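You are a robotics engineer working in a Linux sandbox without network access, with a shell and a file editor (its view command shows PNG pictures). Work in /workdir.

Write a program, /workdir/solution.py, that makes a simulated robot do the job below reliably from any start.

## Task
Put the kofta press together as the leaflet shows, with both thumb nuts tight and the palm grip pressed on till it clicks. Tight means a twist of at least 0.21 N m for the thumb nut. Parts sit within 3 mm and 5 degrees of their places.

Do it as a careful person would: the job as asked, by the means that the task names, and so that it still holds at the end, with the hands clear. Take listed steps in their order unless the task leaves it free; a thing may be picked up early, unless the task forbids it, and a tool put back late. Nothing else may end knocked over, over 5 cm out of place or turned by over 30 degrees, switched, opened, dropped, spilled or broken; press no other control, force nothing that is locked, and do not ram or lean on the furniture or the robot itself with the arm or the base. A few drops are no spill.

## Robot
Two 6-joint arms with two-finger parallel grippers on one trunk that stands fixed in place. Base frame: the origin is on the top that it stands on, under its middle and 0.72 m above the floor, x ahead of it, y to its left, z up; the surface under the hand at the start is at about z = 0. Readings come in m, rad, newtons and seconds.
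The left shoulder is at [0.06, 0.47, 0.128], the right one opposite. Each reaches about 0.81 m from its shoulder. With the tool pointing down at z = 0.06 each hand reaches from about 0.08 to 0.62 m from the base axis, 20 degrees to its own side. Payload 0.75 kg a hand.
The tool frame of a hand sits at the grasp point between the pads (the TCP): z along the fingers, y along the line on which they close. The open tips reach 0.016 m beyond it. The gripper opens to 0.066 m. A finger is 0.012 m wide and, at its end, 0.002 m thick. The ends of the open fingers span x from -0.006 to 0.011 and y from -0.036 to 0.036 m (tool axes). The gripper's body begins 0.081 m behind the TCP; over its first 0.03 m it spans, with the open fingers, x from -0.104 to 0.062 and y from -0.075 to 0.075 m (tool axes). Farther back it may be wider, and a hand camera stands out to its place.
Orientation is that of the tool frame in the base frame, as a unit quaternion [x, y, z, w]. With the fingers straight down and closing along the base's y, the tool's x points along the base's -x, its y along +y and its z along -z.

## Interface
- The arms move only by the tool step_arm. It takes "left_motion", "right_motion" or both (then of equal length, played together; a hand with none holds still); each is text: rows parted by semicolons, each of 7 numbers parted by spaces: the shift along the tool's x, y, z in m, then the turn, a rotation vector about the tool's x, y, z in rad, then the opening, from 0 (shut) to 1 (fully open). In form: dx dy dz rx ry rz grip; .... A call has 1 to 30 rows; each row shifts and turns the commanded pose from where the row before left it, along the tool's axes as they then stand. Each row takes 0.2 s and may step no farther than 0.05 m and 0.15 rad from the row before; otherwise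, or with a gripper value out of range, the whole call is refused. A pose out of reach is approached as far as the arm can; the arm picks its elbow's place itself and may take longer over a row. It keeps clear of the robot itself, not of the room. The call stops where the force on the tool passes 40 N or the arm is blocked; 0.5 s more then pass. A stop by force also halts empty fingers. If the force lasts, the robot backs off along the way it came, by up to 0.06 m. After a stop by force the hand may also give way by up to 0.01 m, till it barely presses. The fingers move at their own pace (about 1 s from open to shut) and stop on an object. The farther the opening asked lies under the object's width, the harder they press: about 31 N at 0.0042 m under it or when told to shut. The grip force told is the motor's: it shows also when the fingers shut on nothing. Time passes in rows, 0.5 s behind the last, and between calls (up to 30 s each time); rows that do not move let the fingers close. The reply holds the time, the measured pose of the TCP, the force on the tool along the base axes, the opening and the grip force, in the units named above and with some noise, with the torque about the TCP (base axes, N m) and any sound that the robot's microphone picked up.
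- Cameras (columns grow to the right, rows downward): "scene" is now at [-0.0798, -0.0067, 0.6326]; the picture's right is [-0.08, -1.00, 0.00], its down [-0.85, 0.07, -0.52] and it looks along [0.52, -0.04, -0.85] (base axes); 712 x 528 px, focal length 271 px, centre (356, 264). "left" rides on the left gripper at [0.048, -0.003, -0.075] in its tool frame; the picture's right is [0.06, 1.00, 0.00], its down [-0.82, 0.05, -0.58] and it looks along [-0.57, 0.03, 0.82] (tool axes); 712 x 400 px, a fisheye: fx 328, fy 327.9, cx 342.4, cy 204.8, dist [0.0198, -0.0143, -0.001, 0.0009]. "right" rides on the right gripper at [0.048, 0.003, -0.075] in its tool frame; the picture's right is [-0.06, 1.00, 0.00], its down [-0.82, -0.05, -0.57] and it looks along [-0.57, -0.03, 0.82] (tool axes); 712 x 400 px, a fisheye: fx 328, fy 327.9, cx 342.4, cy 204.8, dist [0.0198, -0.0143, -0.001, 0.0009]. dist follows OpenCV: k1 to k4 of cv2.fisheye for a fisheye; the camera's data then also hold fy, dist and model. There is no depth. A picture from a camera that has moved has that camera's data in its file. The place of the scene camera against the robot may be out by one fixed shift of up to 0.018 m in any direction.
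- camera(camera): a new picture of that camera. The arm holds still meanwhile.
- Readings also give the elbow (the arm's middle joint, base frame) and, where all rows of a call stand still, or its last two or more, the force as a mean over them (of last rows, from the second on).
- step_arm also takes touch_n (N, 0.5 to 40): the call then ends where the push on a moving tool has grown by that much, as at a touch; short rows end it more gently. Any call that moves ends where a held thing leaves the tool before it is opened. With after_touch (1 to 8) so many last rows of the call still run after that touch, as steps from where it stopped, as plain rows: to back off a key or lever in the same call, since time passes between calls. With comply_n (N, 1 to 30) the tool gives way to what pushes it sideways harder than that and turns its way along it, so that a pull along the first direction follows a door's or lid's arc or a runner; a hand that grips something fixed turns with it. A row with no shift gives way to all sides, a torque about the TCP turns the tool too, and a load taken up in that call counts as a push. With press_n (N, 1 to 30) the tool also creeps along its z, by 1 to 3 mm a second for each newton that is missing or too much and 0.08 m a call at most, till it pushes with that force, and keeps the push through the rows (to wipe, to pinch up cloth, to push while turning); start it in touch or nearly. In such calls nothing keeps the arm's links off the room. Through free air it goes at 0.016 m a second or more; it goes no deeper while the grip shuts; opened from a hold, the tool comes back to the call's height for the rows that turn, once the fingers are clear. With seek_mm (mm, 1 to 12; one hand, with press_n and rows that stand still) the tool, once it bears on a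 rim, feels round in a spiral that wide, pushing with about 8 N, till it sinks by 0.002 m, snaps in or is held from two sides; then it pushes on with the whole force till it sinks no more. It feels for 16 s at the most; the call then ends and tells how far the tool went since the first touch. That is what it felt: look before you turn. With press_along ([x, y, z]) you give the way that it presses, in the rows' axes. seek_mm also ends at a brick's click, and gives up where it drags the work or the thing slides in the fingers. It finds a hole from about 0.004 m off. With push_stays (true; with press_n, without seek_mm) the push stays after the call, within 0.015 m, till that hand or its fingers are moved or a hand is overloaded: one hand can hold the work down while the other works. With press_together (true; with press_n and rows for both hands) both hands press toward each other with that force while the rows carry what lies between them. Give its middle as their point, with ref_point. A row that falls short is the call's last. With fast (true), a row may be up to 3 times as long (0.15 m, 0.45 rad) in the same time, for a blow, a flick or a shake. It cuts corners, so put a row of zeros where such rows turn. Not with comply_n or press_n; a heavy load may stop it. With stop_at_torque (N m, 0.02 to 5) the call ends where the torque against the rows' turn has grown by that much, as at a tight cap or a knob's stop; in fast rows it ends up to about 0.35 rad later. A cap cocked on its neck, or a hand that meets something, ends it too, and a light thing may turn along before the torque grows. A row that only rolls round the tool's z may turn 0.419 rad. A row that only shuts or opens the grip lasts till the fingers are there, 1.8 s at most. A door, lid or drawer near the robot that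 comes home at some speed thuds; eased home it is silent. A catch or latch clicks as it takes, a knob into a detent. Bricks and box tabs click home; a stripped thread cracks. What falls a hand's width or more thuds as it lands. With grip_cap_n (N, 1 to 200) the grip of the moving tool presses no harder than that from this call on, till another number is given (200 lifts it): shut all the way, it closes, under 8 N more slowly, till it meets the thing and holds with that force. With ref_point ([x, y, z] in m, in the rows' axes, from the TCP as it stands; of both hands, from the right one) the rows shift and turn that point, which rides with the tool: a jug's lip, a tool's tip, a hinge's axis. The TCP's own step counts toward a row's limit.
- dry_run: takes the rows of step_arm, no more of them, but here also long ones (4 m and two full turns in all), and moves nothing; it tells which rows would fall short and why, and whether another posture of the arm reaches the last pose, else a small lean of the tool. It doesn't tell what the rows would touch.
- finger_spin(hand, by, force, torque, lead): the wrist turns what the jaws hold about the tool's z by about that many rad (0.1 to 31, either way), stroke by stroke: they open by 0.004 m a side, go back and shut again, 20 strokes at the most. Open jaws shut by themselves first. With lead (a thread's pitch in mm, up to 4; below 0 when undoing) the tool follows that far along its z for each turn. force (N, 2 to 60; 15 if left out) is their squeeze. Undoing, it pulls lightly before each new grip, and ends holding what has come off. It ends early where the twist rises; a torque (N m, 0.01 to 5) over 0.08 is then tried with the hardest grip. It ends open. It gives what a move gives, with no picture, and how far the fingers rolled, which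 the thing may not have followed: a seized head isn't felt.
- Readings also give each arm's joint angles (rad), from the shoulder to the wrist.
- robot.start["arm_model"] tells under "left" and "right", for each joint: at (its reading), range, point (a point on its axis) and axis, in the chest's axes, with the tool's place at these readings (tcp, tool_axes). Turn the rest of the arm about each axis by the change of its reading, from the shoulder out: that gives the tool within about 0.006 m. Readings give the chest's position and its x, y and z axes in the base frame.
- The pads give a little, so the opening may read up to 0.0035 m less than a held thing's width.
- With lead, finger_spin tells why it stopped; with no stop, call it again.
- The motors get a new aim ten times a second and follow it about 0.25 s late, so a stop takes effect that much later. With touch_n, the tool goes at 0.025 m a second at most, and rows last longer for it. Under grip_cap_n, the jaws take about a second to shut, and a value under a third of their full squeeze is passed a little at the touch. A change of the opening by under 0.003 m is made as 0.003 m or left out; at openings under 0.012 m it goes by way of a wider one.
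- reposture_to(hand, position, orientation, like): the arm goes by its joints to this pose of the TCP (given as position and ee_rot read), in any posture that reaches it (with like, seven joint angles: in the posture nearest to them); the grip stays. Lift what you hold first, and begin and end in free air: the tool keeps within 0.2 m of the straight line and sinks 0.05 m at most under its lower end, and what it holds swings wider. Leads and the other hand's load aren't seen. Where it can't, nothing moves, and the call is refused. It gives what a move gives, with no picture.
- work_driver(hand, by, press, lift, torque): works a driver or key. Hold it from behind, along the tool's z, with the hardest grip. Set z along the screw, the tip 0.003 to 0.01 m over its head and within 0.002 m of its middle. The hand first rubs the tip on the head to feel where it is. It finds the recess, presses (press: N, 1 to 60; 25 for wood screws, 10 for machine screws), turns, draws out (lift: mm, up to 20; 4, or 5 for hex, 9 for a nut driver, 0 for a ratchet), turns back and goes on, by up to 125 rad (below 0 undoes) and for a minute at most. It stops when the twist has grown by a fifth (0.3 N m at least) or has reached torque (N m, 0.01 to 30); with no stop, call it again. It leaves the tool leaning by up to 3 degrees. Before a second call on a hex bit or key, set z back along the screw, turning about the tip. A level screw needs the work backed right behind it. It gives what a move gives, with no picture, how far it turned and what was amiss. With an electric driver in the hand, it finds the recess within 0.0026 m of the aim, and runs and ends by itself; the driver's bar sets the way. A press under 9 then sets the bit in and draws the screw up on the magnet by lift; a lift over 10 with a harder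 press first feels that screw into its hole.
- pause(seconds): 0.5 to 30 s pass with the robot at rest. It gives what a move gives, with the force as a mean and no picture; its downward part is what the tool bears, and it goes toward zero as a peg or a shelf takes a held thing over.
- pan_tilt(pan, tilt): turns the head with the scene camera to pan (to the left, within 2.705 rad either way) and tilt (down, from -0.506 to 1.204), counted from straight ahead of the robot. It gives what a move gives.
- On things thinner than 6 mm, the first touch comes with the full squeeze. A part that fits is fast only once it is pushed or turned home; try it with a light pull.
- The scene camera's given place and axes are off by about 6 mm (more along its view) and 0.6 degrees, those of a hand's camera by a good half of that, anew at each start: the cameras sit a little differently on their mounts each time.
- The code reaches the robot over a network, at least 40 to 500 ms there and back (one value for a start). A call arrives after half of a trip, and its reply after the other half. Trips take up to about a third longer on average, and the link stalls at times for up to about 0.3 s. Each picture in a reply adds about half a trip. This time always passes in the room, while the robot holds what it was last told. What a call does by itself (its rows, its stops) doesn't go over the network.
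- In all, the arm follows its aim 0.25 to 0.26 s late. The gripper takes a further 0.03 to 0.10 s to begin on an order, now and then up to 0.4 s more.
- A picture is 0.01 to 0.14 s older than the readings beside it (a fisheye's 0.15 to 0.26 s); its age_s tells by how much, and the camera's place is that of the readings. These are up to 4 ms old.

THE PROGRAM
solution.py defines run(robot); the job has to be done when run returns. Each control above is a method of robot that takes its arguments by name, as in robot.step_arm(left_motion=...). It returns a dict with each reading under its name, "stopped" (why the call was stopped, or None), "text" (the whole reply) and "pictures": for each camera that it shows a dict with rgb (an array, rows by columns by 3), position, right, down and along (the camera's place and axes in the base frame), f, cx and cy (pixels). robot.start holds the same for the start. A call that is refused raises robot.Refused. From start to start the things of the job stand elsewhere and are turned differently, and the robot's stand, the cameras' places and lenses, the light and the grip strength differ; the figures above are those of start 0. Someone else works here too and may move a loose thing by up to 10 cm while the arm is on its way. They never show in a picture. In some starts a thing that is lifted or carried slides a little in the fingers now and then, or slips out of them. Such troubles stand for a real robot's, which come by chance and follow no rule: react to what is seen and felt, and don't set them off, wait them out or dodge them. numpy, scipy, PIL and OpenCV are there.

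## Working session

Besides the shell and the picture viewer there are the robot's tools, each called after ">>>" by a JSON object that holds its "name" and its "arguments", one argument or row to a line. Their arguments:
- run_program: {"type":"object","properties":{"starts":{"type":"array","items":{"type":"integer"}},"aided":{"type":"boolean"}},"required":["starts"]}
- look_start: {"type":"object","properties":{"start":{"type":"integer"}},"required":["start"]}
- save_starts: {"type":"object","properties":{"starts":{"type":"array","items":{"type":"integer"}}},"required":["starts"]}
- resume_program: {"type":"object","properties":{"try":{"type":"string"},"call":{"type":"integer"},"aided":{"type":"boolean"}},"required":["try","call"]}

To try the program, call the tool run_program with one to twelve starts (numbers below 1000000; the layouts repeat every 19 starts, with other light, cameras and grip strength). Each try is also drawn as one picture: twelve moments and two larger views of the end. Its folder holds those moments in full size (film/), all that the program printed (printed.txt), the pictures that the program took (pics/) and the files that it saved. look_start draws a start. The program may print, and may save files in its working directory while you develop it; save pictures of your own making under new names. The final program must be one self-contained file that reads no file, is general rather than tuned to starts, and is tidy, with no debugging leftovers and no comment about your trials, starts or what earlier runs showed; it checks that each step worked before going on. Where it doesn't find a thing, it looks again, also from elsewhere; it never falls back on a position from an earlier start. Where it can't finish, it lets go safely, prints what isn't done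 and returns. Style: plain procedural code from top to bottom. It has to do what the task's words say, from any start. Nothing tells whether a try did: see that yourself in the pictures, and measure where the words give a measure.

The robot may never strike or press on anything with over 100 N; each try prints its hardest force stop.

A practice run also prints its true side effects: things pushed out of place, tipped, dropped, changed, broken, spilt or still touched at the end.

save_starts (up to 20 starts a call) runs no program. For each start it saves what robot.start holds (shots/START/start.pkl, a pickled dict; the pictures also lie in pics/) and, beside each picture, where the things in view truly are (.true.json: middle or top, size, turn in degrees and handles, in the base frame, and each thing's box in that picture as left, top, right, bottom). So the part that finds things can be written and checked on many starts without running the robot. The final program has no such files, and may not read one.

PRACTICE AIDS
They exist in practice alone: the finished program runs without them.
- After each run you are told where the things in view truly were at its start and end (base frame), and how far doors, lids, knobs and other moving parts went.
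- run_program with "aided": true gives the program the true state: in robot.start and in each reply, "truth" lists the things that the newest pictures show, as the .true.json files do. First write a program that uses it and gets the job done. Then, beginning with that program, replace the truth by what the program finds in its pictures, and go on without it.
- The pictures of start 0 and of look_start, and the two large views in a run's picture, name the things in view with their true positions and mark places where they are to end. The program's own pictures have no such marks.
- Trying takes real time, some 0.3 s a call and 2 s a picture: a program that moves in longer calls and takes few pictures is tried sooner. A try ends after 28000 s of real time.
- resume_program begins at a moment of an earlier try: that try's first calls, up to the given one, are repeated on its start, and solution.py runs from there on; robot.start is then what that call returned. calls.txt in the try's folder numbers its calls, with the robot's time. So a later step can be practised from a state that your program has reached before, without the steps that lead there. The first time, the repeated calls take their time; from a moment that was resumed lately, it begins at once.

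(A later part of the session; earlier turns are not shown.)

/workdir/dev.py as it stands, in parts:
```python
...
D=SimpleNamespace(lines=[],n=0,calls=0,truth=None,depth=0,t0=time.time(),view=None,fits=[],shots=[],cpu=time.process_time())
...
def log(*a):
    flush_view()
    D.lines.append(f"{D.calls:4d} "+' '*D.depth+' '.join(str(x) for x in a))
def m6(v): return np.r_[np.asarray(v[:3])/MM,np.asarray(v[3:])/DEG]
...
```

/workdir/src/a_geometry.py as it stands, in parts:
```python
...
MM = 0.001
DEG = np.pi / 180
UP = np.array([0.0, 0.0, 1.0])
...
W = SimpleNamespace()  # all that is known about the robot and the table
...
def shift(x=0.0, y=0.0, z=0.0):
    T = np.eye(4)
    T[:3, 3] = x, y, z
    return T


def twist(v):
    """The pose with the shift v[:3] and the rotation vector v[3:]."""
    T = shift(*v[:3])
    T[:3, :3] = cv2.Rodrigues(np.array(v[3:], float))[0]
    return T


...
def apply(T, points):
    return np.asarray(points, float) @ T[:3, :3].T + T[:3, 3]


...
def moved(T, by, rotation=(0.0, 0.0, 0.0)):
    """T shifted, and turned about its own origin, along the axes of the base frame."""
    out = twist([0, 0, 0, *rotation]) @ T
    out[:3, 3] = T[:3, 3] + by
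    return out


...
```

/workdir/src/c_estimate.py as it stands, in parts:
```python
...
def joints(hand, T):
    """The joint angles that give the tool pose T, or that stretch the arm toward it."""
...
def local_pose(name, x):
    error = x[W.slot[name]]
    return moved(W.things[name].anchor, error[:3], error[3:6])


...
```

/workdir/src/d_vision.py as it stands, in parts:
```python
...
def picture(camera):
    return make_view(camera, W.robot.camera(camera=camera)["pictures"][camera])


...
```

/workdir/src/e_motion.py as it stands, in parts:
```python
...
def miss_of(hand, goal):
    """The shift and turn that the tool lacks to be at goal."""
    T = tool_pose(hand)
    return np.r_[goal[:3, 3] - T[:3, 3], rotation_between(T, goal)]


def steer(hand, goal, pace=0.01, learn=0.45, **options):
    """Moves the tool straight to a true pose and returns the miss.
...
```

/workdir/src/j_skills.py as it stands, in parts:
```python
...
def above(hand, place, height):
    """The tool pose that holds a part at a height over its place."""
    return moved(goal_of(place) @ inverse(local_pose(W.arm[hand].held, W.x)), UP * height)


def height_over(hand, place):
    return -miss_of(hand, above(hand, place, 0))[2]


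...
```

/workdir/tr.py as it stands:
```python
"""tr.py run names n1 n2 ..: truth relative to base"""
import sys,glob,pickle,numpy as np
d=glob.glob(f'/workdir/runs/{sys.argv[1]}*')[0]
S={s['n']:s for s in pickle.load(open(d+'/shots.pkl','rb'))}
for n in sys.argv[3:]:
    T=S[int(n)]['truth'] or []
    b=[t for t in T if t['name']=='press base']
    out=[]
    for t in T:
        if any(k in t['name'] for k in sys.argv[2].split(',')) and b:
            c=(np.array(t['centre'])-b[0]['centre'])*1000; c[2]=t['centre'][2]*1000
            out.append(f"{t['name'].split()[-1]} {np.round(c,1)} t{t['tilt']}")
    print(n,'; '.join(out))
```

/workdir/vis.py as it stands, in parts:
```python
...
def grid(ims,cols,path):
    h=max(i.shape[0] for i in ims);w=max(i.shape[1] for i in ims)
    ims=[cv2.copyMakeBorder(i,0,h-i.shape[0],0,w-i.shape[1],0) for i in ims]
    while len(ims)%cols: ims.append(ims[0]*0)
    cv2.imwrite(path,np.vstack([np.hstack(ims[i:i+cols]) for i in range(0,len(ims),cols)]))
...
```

```bash
cd /workdir && cat > lw.sh <<'E'
#!/bin/bash
# lw.sh run from to [grep-v] : log lines by call number, short
f=$(ls -d /workdir/runs/$1*|head -1)/log.txt
awk -v a=$2 -v b=$3 '$1+0>=a && $1+0<=b' $f | grep -Ev "${4:-XXXX}" | sed 's/  */ /g; s/\[ /[/g; s/ \]/]/g; s/ t0\/0//g; s/ trim \[[^]]*\]//; s/steer //; s/miss //; s/-0\. /0 /g; s/\. / /g; s/\.\]/]/g; s/; base:\([0-9.]*\) e[^;]*;/; base:\1/' | cut -c1-${5:-150}
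E
chmod +x lw.sh; ./lw.sh 018_start2 432 458; python tr.py 018_start2 "piston,barrel,guide" 107 108 109 110 111 112 113 | sed 's/; cradle.*//' ; ./lw.sh 018_start0 490 517; ./lw.sh 018_start0 540 555
```

```text
 432 z=222.9 [0 -0.4 -0.8 0 0.1 -0] F [2 4 0]
 433 z=218.9 [0.2 -0.2 -0.5 0.1 0 -0.1] F [3 5 1]
 434 z=214.9 [0 -0.6 -0.4 0 0.1 -0.2] F [2 6 2]
 435 z=210.9 [-0.3 -0.6 -4.3 -0.4 0.3 -0] F [3 6 8]
 436 z=198.9 [-0.7 -0.7 -1.8 -0.4 0.3 -0.2] F [2 4 8]
 437 z=186.9 [-1 -0.9 -4.1 -0.4 0.3 0] F [2 4 8]
 438 z=182.9 [-0.6 -0.2 -5.2 -0.2 0.4 -0] F [2 4 9]
 439 z=178.9 [-0.4 -0.4 -6.4 -0.3 0.4 0.1] F [0 3 8]
 440 z=187.3 [0.8 1 -1.1 0 -0.1 0] F [-2 -2 -3]
 441 pic 108 right guide:0.93 e[-1 4 1] L[-0.1 0 0.1 0.1 -0.3 0.1]; base:0.83
 442 grip 0 -> 54.9 6.8N
 443 z=184.2 [0.4 0.6 -0.5 0 0 0.1] F [0 1 0]
 444 z=180.2 [-0.7 -0.2 -4 -0.2 0.4 0.2] F [1 2 7]
 445 z=176.2 [-1.1 -0.6 -4.5 -0.3 0.4 0.1] F [2 2 8]
 446 z=172.2 [-1.1 -0.5 -5.2 -0.4 0.5 0.2] F [1 2 8]
 447 z=170.5 [-1 -0.5 -6.8 -0.4 0.5 0.2] F [1 2 8]
 448 z=179.3 [0.8 0.6 0.8 0 -0.1 0] F [-1 -1 -4]
 449 pic 109 right guide:0.93 e[-2 4 1] L[-0.1 0 0.1 0.1 -0.2 0.1]; base:0.88
 450 >> step_arm ['the right tool went since the first touch: [0.0002, 0.0035, -0.0175]', 'stopped in row 3 (right hand): the held thing left the tool
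 450 twist 0.01 F [-0.7 -1.8 -0.3] 51.4
 451 pic 110 right guide:0.86 e[-2 4 0] t1/1 L[5.2 0.2 -12.7 -0.8 -0.4 -0.3]; base:0.82
 452 z=156.9 [-0.7 -0.4 -1.6 -0.2 -0.1 -0.1] F [3 9 1]
 452 LET_GO right
 454 pic 111 right guide:0.90 e[-1 5 0] L[0 0 -0.3 0.1 0.3 0]; base:0.83
 455 grip 66 -> 66.1 0.1N
 456 z=188.8 [-0.2 1.7 -0.4 0 0 -0.2] F [0 1 -3]
 457 pic 112 right base:0.85 e[-1 4 0]; guide:0.88 e[-1 4 0] L[0.6 -0.6 0.5 0.1 -0.2 0];
 458 z=238.0 [-0.3 1.3 -2.3 -0.2 0 -0.3] F [-4 -5 -3]
 458 ASSEMBLE yoke
 458 LOCATE yoke
107 barrel [  1.   1. 118.] t0; piston [  1.   1. 144.] t0; guide [  0.   0. 223.] t0
108 barrel [  1.   1. 118.] t0; piston [  0.   0. 148.] t1; guide [ -1.  -1. 175.] t0
109 barrel [  1.   1. 118.] t0; piston [  0.   0. 146.] t1; guide [  0.  -1. 165.] t0
110 barrel [  2.   2. 118.] t1; piston [  2.   2. 144.] t1; guide [  3.   2. 160.] t1
111 barrel [  1.   1. 118.] t0; piston [  1.   1. 144.] t0; guide [  1.   0. 160.] t0
112 barrel [  1.   1. 118.] t0; piston [  1.   1. 144.] t0; guide [  1.   1. 160.] t0
113 barrel [  1.   1. 118.] t0; piston [  1.   1. 144.] t0; guide [  1.   1. 160.] t0
 490 pic 113 left guide:0.95 e[2 0 1] t1/1 L[-1.8 0 0 0.1 -0.5 -0.2];
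 490 SET_DOWN left
 492 travel left [311.9 138.1 252.8] tilt 20 [1.5 -0.9 -0.2]
 493 pic 114 left guide:0.95 e[8 2 1] L[-1.8 0 0 0.1 -0.5 -0.2]; base:0.95
 494 z=244.9 [-0.1 -0.2 0.2 0.1 0.1 -0] F [1 0 2]
 495 z=240.9 [0 -0.2 -0.8 0.1 0.1 -0] F [0 0 2]
 496 pic 115 left guide:0.95 e[7 1 0] L[-1.8 0 0 0.1 -0.6 -0.2]; base:0.95
 497 z=238.9 [-0.2 -0.2 -2.3 0.1 0.1 -0.1] F [1 -1 1]
 498 pic 116 left guide:0.95 e[7 1 1] L[-1.8 0 0 0.1 -0.5 -0.2]; base:0.96
 498 LOWER left
 499 z=228.9 [0.3 -0.5 1.7 -0.1 0.1 0] F [2 -1 2]
 500 z=224.9 [0 -0.6 1.1 0 0.2 -0] F [0 -1 1]
 501 z=220.9 [-0.2 -0.8 1.4 0 0.2 -0.1] F [2 0 1]
 502 z=216.9 [-0.1 -0.6 0.1 0.1 0.2 0] F [0 0 2]
 503 z=212.9 [-1.1 1.1 -3.6 0.6 0.6 -0] F [1 -2 9]
 504 z=200.9 [-0.9 0.7 -4.7 0.9 0.7 0] F [1 0 11]
 505 z=188.9 [-1 0.9 -5.9 0.9 0.7 -0] F [0 -1 12]
 506 z=184.9 [-1 1.1 -4.1 0.7 0.6 -0.2] F [-1 1 12]
 507 z=180.9 [-1.2 1 -4.1 0.6 0.5 -0.2] F [0 1 12]
 508 z=176.9 [-1.3 1.4 -4.1 0.6 0.4 -0.1] F [-1 1 13]
 509 z=172.9 [-1.4 1.4 -4.6 0.5 0.4 -0.2] F [-1 2 13]
 509 LET_GO left
 511 pic 117 left guide:0.90 e[7 1 0] t1/1 L[-1.8 0 0 0.1 -0.4 -0.2]; base:0.73
 512 grip 66 -> 65.5 0.0N
 513 z=206.7 [0.2 -1.1 5.9 -0.7 -0.3 0.1] F [0 -1 -2]
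 514 pic 118 left base:0.78 e[7 1 0]; guide:0.89 e[7 1 0] t1/1 L[-2 -0.6 3.5 -0.6 0.7 0];
 515 z=246.2 [0.2 -1.1 5.9 -0.7 -0.4 -0.2] F [0 0 -3]
 515 LOCATE guide
 516 travel left [276.3 179.8 283.5] tilt 0 [-0.1 1 3.6]
 517 pic 119 left base:0.84 e[7 1 0]; guide:0.88 e[7 1 -1] t1/1 L[-2 -0.7 3 -0.7 0.8 0];
 517 PICK guide left tilt 0 q=[0.9 0.2 1.5 0 1.4 -0.1] cpu 129 real 1395
 540 z=214.6 [-0.4 0.5 -1.3 0 0.1 -0] F [1 -3 1]
 541 z=210.6 [-0.4 0.6 -0.5 0 0.1 -0.1] F [2 -3 0]
 542 z=198.6 [-0.5 0.4 -1.7 0.1 0.2 0] F [2 -3 0]
 543 z=186.6 [0.1 0.6 -0.9 0 0.1 -0.1] F [1 0 1]
 544 z=182.6 [0.1 0.7 0.1 0 0.1 0] F [2 -2 0]
 545 z=178.6 [0 0.4 0.7 0.1 0.1 -0] F [1 -2 0]
 546 z=174.6 [0 0 -0.9 0.1 0.1 -0] F [0 2 -1]
 547 z=170.6 [-1.4 0.1 -4.7 0.4 0.5 -0] F [1 0 12]
 547 LET_GO left
 549 pic 126 left guide:0.86 e[7 1 0] t0/1 L[0.3 0 0 -0.1 -0.1 -0]; base:0.83
 550 grip 66 -> 65.5 0.1N
 551 z=205.5 [-0.1 0.3 1.5 0 0 -0.1] F [1 0 -2]
 552 pic 127 left base:0.79 e[7 1 0]; guide:0.92 e[7 2 1] t1/1 L[-0.2 -0.9 3.6 -0.6 1.1 -0];
 553 z=249.2 [0 -0.2 -0.5 0.3 0.3 0.2] F [-3 4 -2]
 553 LOCATE guide
 554 travel left [276.3 180.9 283.6] tilt 0 [1.2 0.4 -1.2]
 555 pic 128 left base:0.85 e[7 1 0]; guide:0.91 e[8 1 0] t1/1 L[-1.1 -1.1 3.1 -0.8 1 -0];
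 555 PICK guide left tilt 0 q=[0.9 0.2 1.5 0 1.4 -0.1] cpu 135 real 1499
```

```bash
cd /workdir && cat resume.py; sed -n 368,372p runs/018_start3/calls.txt | cut -c1-150; ./lw.sh 018_start5 566 598 "pic .* right base"; python tr.py 018_start5 "piston,barrel,guide" $(seq 139 146)
```

```text
"""resume.py run pic file : builds solution.py that restores the state of that picture and runs file's body()"""
import sys,glob,pickle,base64,zlib,lib
src=''.join(open(f).read() for f in sorted(glob.glob('/workdir/src/[a-z]_*.py')))
s=lib.shots(sys.argv[1])[int(sys.argv[2])-1]['state']
s['P']=s['P'].astype('float64')
blob=base64.b64encode(zlib.compress(pickle.dumps(s))).decode()
src+=f'''
import pickle,base64,zlib
def run(robot):
    vars(W).update(pickle.loads(zlib.decompress(base64.b64decode("{blob}")))); W.robot=robot; W.reply=robot.start
    body()
'''+open(sys.argv[3]).read()+open('/workdir/dev.py').read()
open('/workdir/solution.py','w').write(src)
line=[l for l in open(glob.glob(f'/workdir/runs/{sys.argv[1]}*/log.txt')[0]) if f' pic {sys.argv[2]} ' in l][0]
print('call',line.split()[0])
368 869.9 s camera
369 872.4 s step_arm
370 872.8 s camera
371 875.7 s step_arm
372 877.0 s step_arm
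 566 z=237.5 [0.4 -1.9 2.6 0.1 -0.1 -0.4] F [5 10 2]
 567 z=236.5 [-0.1 -0.3 0.2 0 0.2 -0.2] F [6 10 1]
 568 pic 137 right guide:0.79 e[5 9 1] L[0.1 0 0 0 0.2 0.2]; base:0.59
 568 LOWER right
 569 z=227.5 [-0.5 0.6 0.5 0.1 0 0.2] F [4 8 1]
 570 z=223.5 [-0.7 0.1 -0.8 -0.1 0.1 0] F [3 7 2]
 571 z=219.5 [-0.8 0 -2 -0.2 0.2 0.1] F [3 6 2]
 572 z=215.5 [-1 0.4 -0.2 -0.1 0.2 0.3] F [3 5 2]
 573 z=211.5 [-0.9 -0.3 -3.7 -0.6 0.2 0.2] F [2 4 3]
 574 z=199.5 [-1.1 -0.9 -15.4 -2 0.7 0.4] F [0 -1 6]
 575 z=217.0 [1 2.7 -5.6 0.1 0.2 0.2] F [-2 -4 -3]
 576 pic 138 right guide:0.80 e[5 9 0] L[0.1 0 -0.1 0 0.2 0.2]; base:0.64
 577 grip 0 -> 55.4 7.0N
 578 z=218.5 [0.6 2.7 -5.5 -0.1 -0.1 0.1] F [-3 -6 -3]
 579 z=214.5 [-0.3 2.3 -8.3 -0.3 0.3 -0.1] F [0 0 1]
 580 z=224.8 [0.8 2.6 -5.3 -0.1 0 -0.2] F [-4 -6 -4]
 581 pic 139 right guide:0.79 e[5 9 0] L[0.1 0 0 0 0.2 0.2]; base:0.73
 582 >> step_arm ['the right tool went since the first touch: [0.0011, 0.0006, -0.0061]', 'stopped in row 3 (right hand): it sank and bears again, or 
 582 twist 0.0 F [1.8 3.8 1.2] 55.4
 583 pic 140 right guide:0.73 e[4 9 0] t3/3 L[-2.7 0.1 -3.5 -0.1 5.2 0.2]; base:0.87
 584 z=204.5 [-0.5 2.4 -3.7 -0.4 0.2 -0] F [4 8 2]
 585 z=192.5 [-1.9 1.4 -14.2 -1.5 0.7 0.4] F [2 4 7]
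 586 z=208.7 [0 4 1.4 0.2 -0.2 0.2] F [-1 -1 -4]
 587 pic 141 right guide:0.72 e[5 9 0] t0/1 L[-1.5 0 -0.8 0.1 -0.1 -0.5]; base:0.66
 587 LET_GO right
 589 pic 142 right guide:0.72 e[5 10 0] L[-1.5 0 -0.8 0.1 -0.1 -0.7]; base:0.74
 590 grip 66 -> 66.0 0.0N
 591 z=236.4 [-0.1 2.5 1.9 0 0.1 -0.3] F [1 2 -3]
 592 pic 143 right guide:0.85 e[5 10 0] t2/3 L[1.6 0 -5.2 -1.5 1.9 -0];
 593 z=243.2 [-1.2 3.2 1.6 0 0 0] F [1 1 -2]
 593 LOCATE guide
 595 travel right [270 -560 340] tilt 10 [1.9 2.2 3.4]
 597 travel left [331.9 169.2 319.7] tilt 0 [2.5 3.1 1.3]
 598 pic 144 left base:0.76 e[5 9 0]; guide:0.85 e[5 8 -3] t3/3 L[0.4 -1.4 10.1 -2.1 1.6 -0];
 598 PICK guide left tilt 10 q=[0.8 0.2 1.4 0 1.3 -0.1] cpu 141 real 1556
139 barrel [  0.   0. 118.] t0; piston [ -1.  -1. 160.] t2; guide [ -1.  -2. 217.] t0
140 barrel [  1.   1. 118.] t0; piston [  2.   1. 144.] t1; guide [  3.   1. 199.] t3
141 barrel [  1.   1. 118.] t0; piston [  0.  -2. 145.] t2; guide [  0.  -4. 200.] t1
142 barrel [  1.   1. 118.] t0; piston [  0.  -2. 145.] t3; guide [  0.  -4. 200.] t0
143 barrel [  1.   1. 118.] t0; piston [  0.   1. 144.] t0; guide [  1.   1. 199.] t3
144 barrel [  1.   1. 118.] t0; piston [  0.   1. 144.] t0; guide [  1.   1. 199.] t3
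145 barrel [  1.   1. 118.] t0; piston [  0.   1. 144.] t0; guide [  1.   1. 199.] t3
146 barrel [  1.   1. 118.] t0; piston [  0.   1. 144.] t0; guide [  1.   1. 199.] t3
```

```bash
cd /workdir && cat > e1.py <<'E'
LEANS = [(0.0, 0.0)] + [(r * np.cos(a + r), r * np.sin(a + r)) for r in (0.8, 1.6, 2.4) for a in np.array([0, 2, 1, 3]) * np.pi / 2]

def tru():
    picture('right'); T={t['name'].split()[-1]:t for t in D.truth}; b=np.array(T['base']['centre'])
    log('TRUE',*[f"{k} {np.rint((np.array(T[k]['centre'])-b*[1,1,0])*1000)} t{T[k]['tilt']}" for k in ('barrel','piston')])

def lower2(hand, place, drop, step=4*MM):
    lead = np.zeros(6)
    for tilt in LEANS:
        log('lean', np.round(tilt,1))
        while True:
            height = height_over(hand, place)
            if height < drop + 1 * MM:
                return True
            goal = above(hand, place, max(height - step, drop - 2 * MM))
            pivot = apply(goal @ local_pose(W.arm[hand].held, W.x), UP * 0.05)
            goal = shift(*pivot) @ twist([0, 0, 0, *np.multiply(tilt, DEG), 0]) @ shift(*-pivot) @ goal
            W.arm[hand].goal = joints(hand, W.arm[hand].read)
            steer(hand, moved(goal, lead[:3], lead[3:]), learn=0)
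            miss = miss_of(hand, goal)
            lead += 0.5 * miss * [1, 1, 0, 1, 1, 1]
            log(f'  h {height_over(hand, place)/MM:.1f} true miss', m6(miss))
            if height - height_over(hand, place) < 0.35 * step:
                break
    return False

def body():
    hand='right'; place=W.arm[hand].place; P0=place.pose
    for e in ([0,0,0,0,0,0],[1.2*MM,0,0,0,0,0],[0,-1.2*MM,0,0,0,0],[0,0,0,1.2*DEG,0,0],[-1.5*MM,1.0*MM,0,0,0,0],[0,0,0,0,-1.5*DEG,0]):
        log('=== error',m6(e))
        place.pose=moved(moved(P0,np.array(e[:3])),0,e[3:])
        for h in (90,86,84): steer(hand, above(hand, place, h*MM))
        ok=lower2(hand,place,50*MM); log('RESULT',ok); tru()
        place.pose=P0
        for h in np.arange(height_over(hand,place)+6*MM,0.1,8*MM): steer(hand, above(hand, place, h),learn=0.2)
        tru()
E
python resume.py 018_start3 93 e1.py
```

```text
call 370
```

>>> {"name": "resume_program", "arguments": {
  "try": "018_start3",
  "call": 370,
  "aided": true
}}

```text
start 3: the program ran to its end; ended at 1052 s after 144 calls; force stops 0; side effects: press piston is still touched; picture: runs/019_start3/film.png
truly, at the start (base frame, m): press base middle [0.291, -0.099, 0.096], turned 70.0 degrees; drip cup middle [0.605, -0.152, 0.01], turned -73.0 degrees; leg sleeve middle [0.498, -0.037, 0.025], turned 113.0 degrees; leg sleeve middle [0.533, -0.101, 0.025], turned -157.0 degrees; ring cradle middle [0.431, 0.174, 0.02], turned -68.0 degrees; brass nozzle middle [0.173, 0.334, 0.022], turned -12.0 degrees; steel barrel middle [0.472, -0.321, 0.04], turned 87.0 degrees; piston middle [0.192, -0.275, 0.066], turned -57.0 degrees; barrel guide middle [0.297, -0.475, 0.009], turned -52.0 degrees; yoke bar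 middle [0.515, 0.207, 0.02], turned -68.0 degrees; thumb nut middle [0.469, -0.431, 0.007], turned 91.0 degrees; thumb nut middle [0.32, -0.32, 0.007], turned -108.0 degrees; palm grip middle [0.648, -0.372, 0.014], turned 145.0 degrees; drying board middle [0.255, 0.194, 0.022], turned -69.0 degrees; wooden rest middle [0.468, 0.189, 0.008], turned -68.0 degrees; leaflet middle [0.708, 0.199, 0.133], turned -84.0 degrees
truly, at the end (base frame, m): press base middle [0.291, -0.099, 0.096], turned 70.0 degrees; drip cup middle [0.291, -0.1, 0.026], turned 87.0 degrees; leg sleeve middle [0.27, -0.157, 0.041], turned 146.0 degrees; leg sleeve middle [0.313, -0.041, 0.041], turned -148.0 degrees; ring cradle middle [0.291, -0.1, 0.07], turned -110.0 degrees; brass nozzle middle [0.291, -0.1, 0.068], turned -167.0 degrees; steel barrel middle [0.291, -0.101, 0.142], turned 122.0 degrees; piston middle [0.291, -0.1, 0.238], turned -67.0 degrees; barrel guide middle [0.297, -0.475, 0.009], turned -52.0 degrees; yoke bar middle [0.514, 0.208, 0.02], turned -68.0 degrees; thumb nut middle [0.469, -0.431, 0.007], turned 91.0 degrees; thumb nut middle [0.32, -0.32, 0.007], turned -108.0 degrees; palm grip middle [0.648, -0.372, 0.014], turned 145.0 degrees; drying board middle [0.255, 0.194, 0.022], turned -69.0 degrees; wooden rest middle [0.468, 0.189, 0.008], turned -68.0 degrees
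cpu 3
```

```bash
cd /workdir; ls runs | tail -3; ./lw.sh 019_start3 0 200 "steer|pic " 110 | head -150
```

```text
018_start3
018_start5
019_start3
 0 === error [0 0 0 0 0 0]
 3 lean [0 0]
 4 h 79.8 true [0.1 -0.3 -1.3 0.1 -0.2 0.1]
 5 h 76.6 true [0 -0.6 -0.8 0.1 -0.2 0.1]
 6 h 74.1 true [0.1 0.5 -1.4 -0.4 0.3 0]
 7 h 73.9 true [0.1 0.5 -3.8 -0.4 0.3 -0.2]
 7 lean [0.6 0.6]
 8 h 73.9 true [-0.3 0.6 -4 -0.3 0 0]
 8 lean [-0.6 -0.6]
 9 h 73.7 true [1.4 -0.2 -3.9 -0.1 -0.1 -0.1]
 9 lean [-0.6 0.6]
 10 h 73.8 true [0.3 0.3 -4.2 -0.1 0.4 -0.2]
 10 lean [0.6 -0.6]
 11 h 73.8 true [-0.4 -0.4 -4 0.5 -0.3 0.2]
 11 lean [0 1.6]
 12 h 73.6 true [0 1.3 -3.8 -0.1 0.2 0.2]
 12 lean [0 -1.6]
 13 h 73.6 true [2 -0.4 -4 -0.3 0 -0.2]
 13 lean [-1.6 -0]
 14 h 73.2 true [0.1 0 -3.6 -0.1 0 -0]
 14 lean [1.6 0]
 15 h 72.9 true [-1 0.1 -3.7 0.3 0.1 0.1]
 15 lean [-1.8 1.6]
 16 h 72.1 true [-1 -0.3 -3.3 0 0.2 0.1]
 16 lean [1.8 -1.6]
 17 h 71.9 true [-0.4 -0.7 -3.7 -0.1 -0.4 -0.1]
 17 lean [-1.6 -1.8]
 18 h 71.8 true [0.8 -0.9 -4 0 -0.2 -0.2]
 18 lean [1.6 1.8]
 19 h 71.7 true [-2.9 0.3 -3.9 0.2 0.6 0.5]
 19 RESULT False
 20 TRUE barrel [1 -2 118] t1 piston [4 -2 216] t2
 24 TRUE barrel [-1 -2 139] t1 piston [0 -1 237] t1
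 24 === error [1.2 0 0 0 0 0]
 27 lean [0 0]
 28 h 77.1 true [-0.3 -1.3 1.2 0.3 -0.2 -0.2]
 29 h 73.4 true [0.1 0.1 -0.3 0.1 -0.1 -0.1]
 30 h 71.7 true [0.6 0.8 -2.3 -0.1 0 -0.1]
 31 h 71.6 true [0.3 1 -3.9 -0.7 0.4 0]
 31 lean [0.6 0.6]
 32 h 71.7 true [-0.9 1.4 -4 0 0.2 0.2]
 32 lean [-0.6 -0.6]
 33 h 71.8 true [0.8 0 -4.2 -0.4 0 0]
 33 lean [-0.6 0.6]
 34 h 72.0 true [0 -0.3 -4.2 -0.2 0.3 0]
 34 lean [0.6 -0.6]
 35 h 71.8 true [-0.3 -0.3 -3.8 0.3 -0.4 0.2]
 35 lean [0 1.6]
 36 h 71.6 true [-0.1 1.4 -3.8 -0.1 0.2 -0.2]
 36 lean [0 -1.6]
 37 h 72.0 true [1.6 -0.6 -4.4 -0.2 -0.2 -0.5]
 37 lean [-1.6 -0]
 38 h 71.8 true [0.6 -0.3 -3.9 -0.2 0.1 0.1]
 38 lean [1.6 0]
 39 h 71.9 true [-1 0.2 -4 0.2 0.4 0.1]
 39 lean [-1.8 1.6]
 40 h 71.8 true [-0.8 -0.3 -4.1 0 -0.2 0.2]
 40 lean [1.8 -1.6]
 41 h 71.6 true [0.8 -0.2 -3.8 0 -0.1 0]
 41 lean [-1.6 -1.8]
 42 h 71.6 true [1.7 -0.8 -4 -0.3 -0.1 -0]
 42 lean [1.6 1.8]
 43 h 71.5 true [-2.8 0.4 -4 0.4 0.3 -0]
 43 RESULT False
 44 TRUE barrel [1 -2 118] t1 piston [4 -1 215] t3
 48 TRUE barrel [0 -2 141] t1 piston [0 -1 238] t1
 48 === error [0 -1.2 0 0 0 0]
 51 lean [0 0]
 52 h 79.0 true [0.9 -0.4 0.2 0.1 0 -0.2]
 53 h 74.0 true [0.5 -0.7 1 0.1 0 0]
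 54 h 71.7 true [0.8 0.2 -1.7 -0.1 0.1 0]
 55 h 71.2 true [-0.1 0.4 -3.6 -0.5 0.3 -0.2]
 55 lean [0.6 0.6]
 56 h 71.3 true [-1.1 0.6 -4.1 -0.4 0.3 0]
 56 lean [-0.6 -0.6]
 57 h 71.2 true [1.5 0.3 -3.9 -0.6 0 -0.2]
 57 lean [-0.6 0.6]
 58 h 71.4 true [-0.4 0.4 -4.2 0.2 0.1 0.2]
 58 lean [0.6 -0.6]
 59 h 71.6 true [0.3 0.3 -4.1 0.2 0 -0.1]
 59 lean [0 1.6]
 60 h 71.3 true [-0.6 1.4 -3.8 0 0.4 0]
 60 lean [0 -1.6]
 61 h 71.4 true [1.6 -0.5 -4 0.1 -0.5 -0.5]
 61 lean [-1.6 -0]
 62 h 71.3 true [0.4 -0.8 -4 0 0 0.2]
 62 lean [1.6 0]
 63 h 71.4 true [-0.6 0.2 -4 0.1 0.2 0.3]
 63 lean [-1.8 1.6]
 64 h 71.5 true [-0.6 0.4 -4.3 -0.1 -0.1 -0]
 64 lean [1.8 -1.6]
 65 h 71.6 true [0.7 -0.2 -4 0.1 -0.3 -0.2]
 65 lean [-1.6 -1.8]
 66 h 71.4 true [1.6 -0.7 -3.8 -0.1 -0.1 0.1]
 66 lean [1.6 1.8]
 67 h 71.7 true [-3.4 1.8 -4.4 0.4 0.5 0.4]
 67 RESULT False
 68 TRUE barrel [2 -3 119] t2 piston [5 -4 216] t2
 72 TRUE barrel [0 -2 141] t1 piston [0 -2 239] t1
 72 === error [0 0 0 1.2 0 0]
 75 lean [0 0]
 76 h 78.8 true [-0.4 0.1 0.1 0 0 0.1]
 77 h 74.5 true [-0.4 0.5 0.3 0 0 0.1]
 78 h 71.5 true [-0.2 -0.2 -1 -0.2 0.1 0]
 79 h 71.3 true [0.1 -0.4 -3.8 -0.5 0.4 -0.1]
 79 lean [0.6 0.6]
 80 h 71.3 true [-0.6 0.4 -4 -0.1 0.3 0]
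 80 lean [-0.6 -0.6]
 81 h 71.5 true [1.8 -0.1 -4.2 0 -0.1 -0.2]
 81 lean [-0.6 0.6]
 82 h 71.3 true [0.3 0.4 -3.8 -0.2 0.3 -0.1]
 82 lean [0.6 -0.6]
 83 h 71.4 true [0.1 0.6 -4.1 0 -0.2 -0.1]
 83 lean [0 1.6]
 84 h 71.3 true [-1.4 1.8 -4 -0.2 0.1 0]
 84 lean [0 -1.6]
 85 h 71.4 true [1.1 -1.4 -4 0.2 -0.3 -0.2]
 85 lean [-1.6 -0]
 86 h 71.7 true [0.4 -0.5 -4.3 -0.2 0 0.2]
 86 lean [1.6 0]
 87 h 71.5 true [-1.1 -0.2 -3.8 0.4 0.1 0.4]
 87 lean [-1.8 1.6]
 88 h 71.4 true [0.2 0 -4.1 -0.3 0.1 -0.1]
 88 lean [1.8 -1.6]
 89 h 71.5 true [0.3 -0.6 -4 0.2 -0.3 0]
 89 lean [-1.6 -1.8]
 90 h 71.6 true [2.4 -1.3 -4.1 -0.2 0 -0.2]
 90 lean [1.6 1.8]
 91 h 71.4 true [-2.3 1.1 -3.9 0.4 0.4 0.3]
 91 RESULT False
 92 TRUE barrel [0 -2 118] t2 piston [5 -4 215] t3
 96 TRUE barrel [1 -2 141] t1 piston [1 0 238] t2
 96 === error [-1.5 1 0 0 0 0]
 99 lean [0 0]
 100 h 80.7 true [-0.5 -0.5 -0.6 0.1 0 -0.2]
 101 h 77.4 true [0.5 -0.1 -0.7 -0.2 0.1 0.3]
 102 h 71.6 true [0.8 0 1.8 0 -0.2 -0.2]
 103 h 71.7 true [1.1 0.6 -4 -0.6 0.3 -0.2]
 103 lean [0.6 0.6]
 104 h 71.5 true [-0.5 1.8 -3.8 -0.2 0.1 0.4]
 104 lean [-0.6 -0.6]
 105 h 71.6 true [1.4 0 -4.2 -0.4 -0.2 -0.1]
 105 lean [-0.6 0.6]
 106 h 71.4 true [0 0 -3.8 0.1 0.1 -0.2]
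 106 lean [0.6 -0.6]
 107 h 71.5 true [0.1 -0.2 -4 0 0 0]
 107 lean [0 1.6]
 108 h 71.1 true [-1.5 1.2 -3.7 -0.2 0.3 0.2]
 108 lean [0 -1.6]
 109 h 71.5 true [1.3 -1 -4.3 0 -0.3 -0.3]
```

```bash
cd /workdir && sed -i "s/ t{t\['tilt'\]}\")/ t{t['tilt']} y{t['yaw']:.0f}\")/" tr.py; ./lw.sh 018_start3 534 564 "pic " 110;  python tr.py 018_start3 "piston,steel" 93 99 109 110 118 119 120 129 130 131 $(seq 138 148); echo; ./lw.sh 018_start0 452 466 "pic " 110; ./lw.sh 018_start5 526 539 "pic " 110
```

```text
 534 z=267.3 [-0.6 -0.3 0.5 0 0.1 -0.2] F [2 2 -1]
 535 LOWER right
 536 z=257.3 [-0.2 -0.9 0.5 0.1 -0.1 -0.2] F [3 6 0]
 537 z=253.3 [0 -0.2 1.3 0.1 -0.1 -0.2] F [4 6 -1]
 538 z=241.3 [-0.2 -0.5 0.2 0.1 -0.1 -0.2] F [3 6 1]
 539 z=229.3 [0 -0.3 -3.9 -0.4 0.4 0.3] F [3 5 3]
 540 z=217.3 [-0.9 -1.8 -8.9 -1.3 0.8 0.2] F [1 2 12]
 541 z=228.2 [0.9 1.5 0.7 0.1 0.1 -0.1] F [-2 -5 -6]
 543 grip 0 -> 9.5 6.4N
 544 z=215.4 [0.6 0.4 -10.2 -1.3 0.7 -0] F [2 3 10]
 545 z=227.6 [1.5 2.1 0.5 0.1 -0.1 -0] F [-3 -4 -5]
 547 >> step_arm ['the right tool went since the first touch: [0.0004, 0.0005, -0.0147]']
 547 twist 0.01 F [3.8 4 7.9] 9.7
 549 z=198.4 [2.6 3.4 -4.6 -0.4 0.4 -1.3] F [3 3 9]
 550 z=186.4 [1.3 1.9 0.9 -0.4 0.3 -1.4] F [1 -1 10]
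 551 z=174.4 [1.1 1.7 0.1 -0.4 0.3 -1.4] F [-1 1 10]
 552 z=172.5 [1.1 1.8 -1.4 -0.4 0.3 -1.4] F [1 1 9]
 552 LET_GO right
 555 grip 26 -> 25.5 0.0N
 556 z=201.6 [3 4.9 9.1 0.9 -0.2 -1.4] F [0 1 -3]
 558 z=228.6 [2.3 3.8 8.1 1.1 -0.3 -1.4] F [0 -1 -4]
 559 z=264.3 [2.6 4 8.3 0.8 -0.3 -1.4] F [-2 -5 -3]
 559 TROUBLE the piston isn't in its place
 559 RECOVER 
 562 z=289.1 [2.3 3.3 8 1.2 -0.4 -1.3] F [-3 -4 -4]
 562 REVIEW_TABLE 
 564 travel right [270 -560 340] tilt 10 [-5.9 1.7 2.8]
93 barrel [  1.   1. 118.] t0 y127; piston [  1.   0. 230.] t0 y-62
99 barrel [  0.   0. 118.] t0 y126; piston [  0.  -1. 212.] t1 y-63
109 barrel [  0.   0. 118.] t0 y124; piston [  0.   1. 209.] t1 y-64
110 barrel [  1.  -1. 118.] t0 y124; piston [  0.  -1. 209.] t0 y-65
118 barrel [  0.   0. 141.] t1 y124; piston [ -1.  -1. 231.] t1 y-64
119 barrel [  1.   0. 139.] t1 y124; piston [  0.  -1. 230.] t0 y-64
120 barrel [ -1.  -2. 118.] t0 y124; piston [  0.  -2. 202.] t0 y-65
129 barrel [  0.  -1. 161.] t0 y123; piston [  0.  -1. 242.] t0 y-66
130 barrel [  1.  -2. 162.] t1 y123; piston [  0.  -1. 243.] t0 y-66
131 barrel [ -1.   0. 150.] t0 y123; piston [ -1.   0. 231.] t0 y-66
138 barrel [  0.  -1. 118.] t0 y122; piston [  0.   0. 196.] t1 y-67
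139 barrel [  0.  -1. 118.] t0 y122; piston [  0.   0. 196.] t1 y-67
140 barrel [  0.  -1. 118.] t0 y122; piston [  0.   0. 196.] t1 y-67
141 barrel [  0.  -1. 118.] t0 y122; piston [  0.   0. 196.] t1 y-67
142 barrel [ -1.  -2. 163.] t0 y122; piston [ -1.  -1. 241.] t1 y-67
143 barrel [  0.  -1. 162.] t0 y122; piston [  0.  -1. 239.] t1 y-67
144 barrel [  1.   0. 154.] t1 y122; piston [  0.  -1. 232.] t0 y-67
145 barrel [  1.   0. 152.] t1 y122; piston [  1.   0. 230.] t0 y-67
146 barrel [ -1.  -3. 119.] t1 y122; piston [ -1.  -2. 190.] t0 y-67
147 barrel [ -1.  -2. 120.] t0 y122; piston [ -1.  -3. 190.] t1 y-67
148 barrel [  0.  -1. 118.] t0 y122; piston [  1.   0. 181.] t1 y-66

 453 z=266.1 [0.2 -0.3 -0.1 -0.3 0 -0.1] F [2 -3 2]
 454 LOWER left
 455 z=256.2 [-0.4 -0.2 0.7 -0.2 0.1 -0.3] F [3 -2 1]
 456 z=252.2 [0.4 -0.2 1.9 -0.1 0.1 0.3] F [2 -3 2]
 457 z=240.2 [-0.2 -0.6 1.5 0.2 0 -0.1] F [0 0 1]
 458 z=228.2 [-0.5 -0.5 0.4 0.1 0 0.1] F [1 -1 2]
 459 z=216.2 [-0.8 0.3 -0.4 -0.1 -0.1 0.1] F [1 0 2]
 460 z=204.2 [-0.6 -0.5 0 -0.1 -0.1 -0.2] F [0 0 2]
 461 z=192.2 [-0.7 -0.3 0.6 -0.1 -0.1 -0.3] F [1 0 1]
 462 z=180.2 [-0.7 0.4 -1 0.1 0.1 -0.2] F [0 1 6]
 463 z=178.7 [-1 0.8 -2.5 0.2 0.3 -0.2] F [0 0 8]
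 463 LET_GO left
 466 grip 26 -> 25.9 0.0N
 526 z=266.8 [-0.1 -0.1 0.1 0 0.1 0] F [4 -4 2]
 527 LOWER left
 528 z=256.8 [0.4 -0.3 0.4 -0.1 -0.1 -0.1] F [4 -4 2]
 529 z=252.8 [0.2 0.3 0.4 0.1 0 -0.1] F [2 -3 1]
 530 z=240.8 [0.7 0.3 -2.3 0 0 0.3] F [1 -2 1]
 531 z=228.8 [0.7 -0.6 -1.3 0 0 -0.3] F [1 0 2]
 532 z=216.8 [0.4 -0.6 0.3 0 0 -0.3] F [0 0 1]
 533 z=204.8 [0.2 -0.2 0.2 0 0.1 0] F [0 1 2]
 534 z=192.8 [-0.1 0.1 0.4 0 0.1 0] F [0 0 2]
 535 z=180.8 [-0.3 0.5 -1.5 0.1 0.1 -0.1] F [0 -1 5]
 536 z=179.3 [-0.3 0.5 -3 0.1 0.2 0.1] F [0 -1 5]
 536 LET_GO left
 539 grip 26 -> 25.7 0.0N
```

```bash
cd /workdir && ./lw.sh 018_start0 346 350 "steer" 170; ./lw.sh 018_start0 400 424 "steer" 170; ./lw.sh 018_start5 358 361 "steer" 170;  ./lw.sh 018_start5 398 404 "steer" 170; ./lw.sh 018_start5 474 477 "steer" 170; ./lw.sh 018_start3 57 64 "steer" 170
```

```text
 346 pic 79 right barrel:0.00 e[-3 2 0]; barrel:0.72 e[-3 2 0];
 346 PICK barrel right tilt 50 q=[0.6 0.3 2 0 1.7 0] cpu 91 real 904
 348 travel right [257.4 -340.2 94.2] tilt 50 [-0.7 -2.3 1.6]
 349 pic 80 right barrel:0.00 e[-65 -75 0];
 349 TROUBLE the barrel is not where it was
 349 TROUBLE the barrel is not where it was
 349 RECOVER 
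 401 pic 94 right piston:0.68 e[-1 1 0] L[0 0 0.2 0 -0.4 0];
 401 SET_DOWN right
 403 travel right [308.9 134.8 279.3] tilt 55 [1.8 0.4 3.5]
 404 pic 95 right piston:0.78 e[7 1 0] t0/1 L[-0.4 0.2 0.7 0 -0.6 0.1];
 404 TROUBLE the base is not where it was
 404 TROUBLE the base is not where it was
 404 RECOVER 
 407 grip 0 -> 8.8 31.5N
 407 PUT_ASIDE right
 409 pic 96 right piston:0.81 e[7 1 0] t1/1 L[-0.3 0.2 0.5 0 -0.5 0.1];
 409 SET_DOWN right
 411 travel right [158.7 -155.4 121.4] tilt 55 [-1.3 -0.6 0.6]
 412 pic 97 right piston:0.66 e[0 5 0] t1/1 L[0.1 0.3 0.3 0 -0.3 0.3];
 415 pic 98 right piston:0.65 e[0 5 0] L[0.2 0.3 0.1 0 -0.3 0.2];
 416 LOWER right
 417 LET_GO right
 419 pic 99 right piston:0.67 e[-1 6 0] L[0.2 0.3 0.1 0 -0.3 0.3];
 420 grip 26 -> 25.9 0.1N
 422 pic 100 right piston:0.61 e[-1 4 0];
 423 REVIEW_TABLE 
 423 TROUBLE no free way for the right arm
 423 TROUBLE no free way for the right arm
 423 RECOVER 
 359 pic 83 right barrel:0.80 e[5 9 0] t2/2 L[-0.4 -0.1 -0.3 0 0.2 0.1]; base:0.79
 359 SET_DOWN right
 360 travel right [369.2 124.4 229] tilt 50 [3.2 -2.4 4.4]
 361 pic 84 right barrel:0.78 e[5 10 0] t1/1 L[-0.3 -0.2 -0.3 0 0.3 0];
 361 TROUBLE the base is not where it was
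 361 TROUBLE the base is not where it was
 361 RECOVER 
 399 grip 0 -> 49.9 33.1N
 401 pic 94 left barrel:0.72 e[6 8 0] t2/2 L[-0.1 0 -0.3 0 0 -0];
 401 SET_DOWN left
 403 travel left [371.4 130.6 229] tilt 30 [1 0.6 4.9]
 404 pic 95 left barrel:0.82 e[5 10 0] t1/1 L[-0.2 0 -0.2 0 0 -0];
 404 TROUBLE the base is not where it was
 404 TROUBLE the base is not where it was
 404 RECOVER 
 475 pic 114 right piston:0.63 e[6 10 0] t1/1 L[0 -0.5 0 0 -0.1 -0.3];
 475 SET_DOWN right
 476 travel right [368.2 123.9 278.6] tilt 56 [-0.1 -0.7 2.1]
 477 pic 115 right piston:0.85 e[4 9 0] t1/1 L[-0.4 -0.4 0.6 0 -0.3 -0.3];
 477 TROUBLE the base is not where it was
 477 TROUBLE the base is not where it was
 477 RECOVER 
 57 pic 21 left base:0.87 e[-4 0 0]; nozzle:0.00 e[-3 -3 0]; nozzle:0.64 e[-4 0 0];
 57 ASSEMBLE cup
 57 LOCATE cup
 59 travel left [270 560 340] tilt 10 [1.3 -4.8 6.2]
 60 travel right [518.1 -196.5 104.2] tilt 20 [4.8 0.1 2.1]
 61 pic 22 right cup:0.94 e[-5 0 0];
 61 PICK cup right tilt 40 q=[0.7 0.8 1.1 -0.7 0.9 -1.8] cpu 32 real 244
 63 travel right [569.4 -143.5 46.4] tilt 40 [1.4 0.3 1.1]
 64 pic 23 right cup:0.00 e[10 -72 0];
 64 TROUBLE the cup is not where it was
 64 TROUBLE the cup is not where it was
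 64 RECOVER 
```

```bash
cd /workdir && python - <<'E'
import cv2,vis
ims=[cv2.imread(f'runs/018_start{s}/o{n:03d}.jpg') for s,n in ((0,95),(5,84),(5,95),(5,115))]
vis.grid(ims,2,'v/a.png')
E
cat lib.py
```

```text
"""dev: loads src/*.py into one namespace"""
import glob,pickle,cv2,numpy as np
def load(extra=''):
    g={}
    for f in sorted(glob.glob('/workdir/src/[a-z]_*.py')):
        exec(compile(open(f).read(),f,'exec'),g)
    return g
KIND={'press base':'base','drip cup':'cup','leg sleeve':'sleeve','ring cradle':'cradle','brass nozzle':'nozzle','steel barrel':'barrel','piston':'piston','barrel guide':'guide','yoke bar':'yoke','thumb nut':'nut','palm grip':'grip','wooden rest':'rest','drying board':'board','leaflet':'leaflet'}
def overlay(g,view,names,scale=1,im=None):
    W=g['W']
    if im is None:
        im=cv2.resize(view.image.clip(0,255).astype(np.uint8)[:,:,::-1].copy(),None,fx=scale,fy=scale,interpolation=cv2.INTER_CUBIC)
    for n in names:
        T=g['pose_of'](n); e=g['thing_edges'](view,W.things[n].kind,T,g['solids']([n]))
        if len(e[0])==0: continue
        M=np.linalg.inv(g['eye_pose'](view,W.x))@T
        px,nr,_=g['project_edges'](view,M,e)
        off,w=g['match_edges'](view,px,nr,e[4],1.2)
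        for p,o,ww in zip(px,off,w):
            c=(255,255,0) if ww>0.5 and abs(o)<1.2 else (255,0,255)
            cv2.circle(im,tuple(int(round(v*16)) for v in (p+0.5)*scale-0.5),12,c,-1,cv2.LINE_AA,4)
    return im
_cache={}
def shots(run):
    if run not in _cache: _cache[run]=pickle.load(open(glob.glob(f'/workdir/runs/{run}*/shots.pkl')[0],'rb'))
    return _cache[run]
def restore(g,run,n):
    import copy
    s=shots(run)[n-1]; vars(g['W']).update(copy.deepcopy(s['state']))
    pic={**s['pic'],'rgb':cv2.imdecode(s['pic']['rgb'],cv2.IMREAD_UNCHANGED)}
    return g['make_view'](s['camera'],pic),s
```

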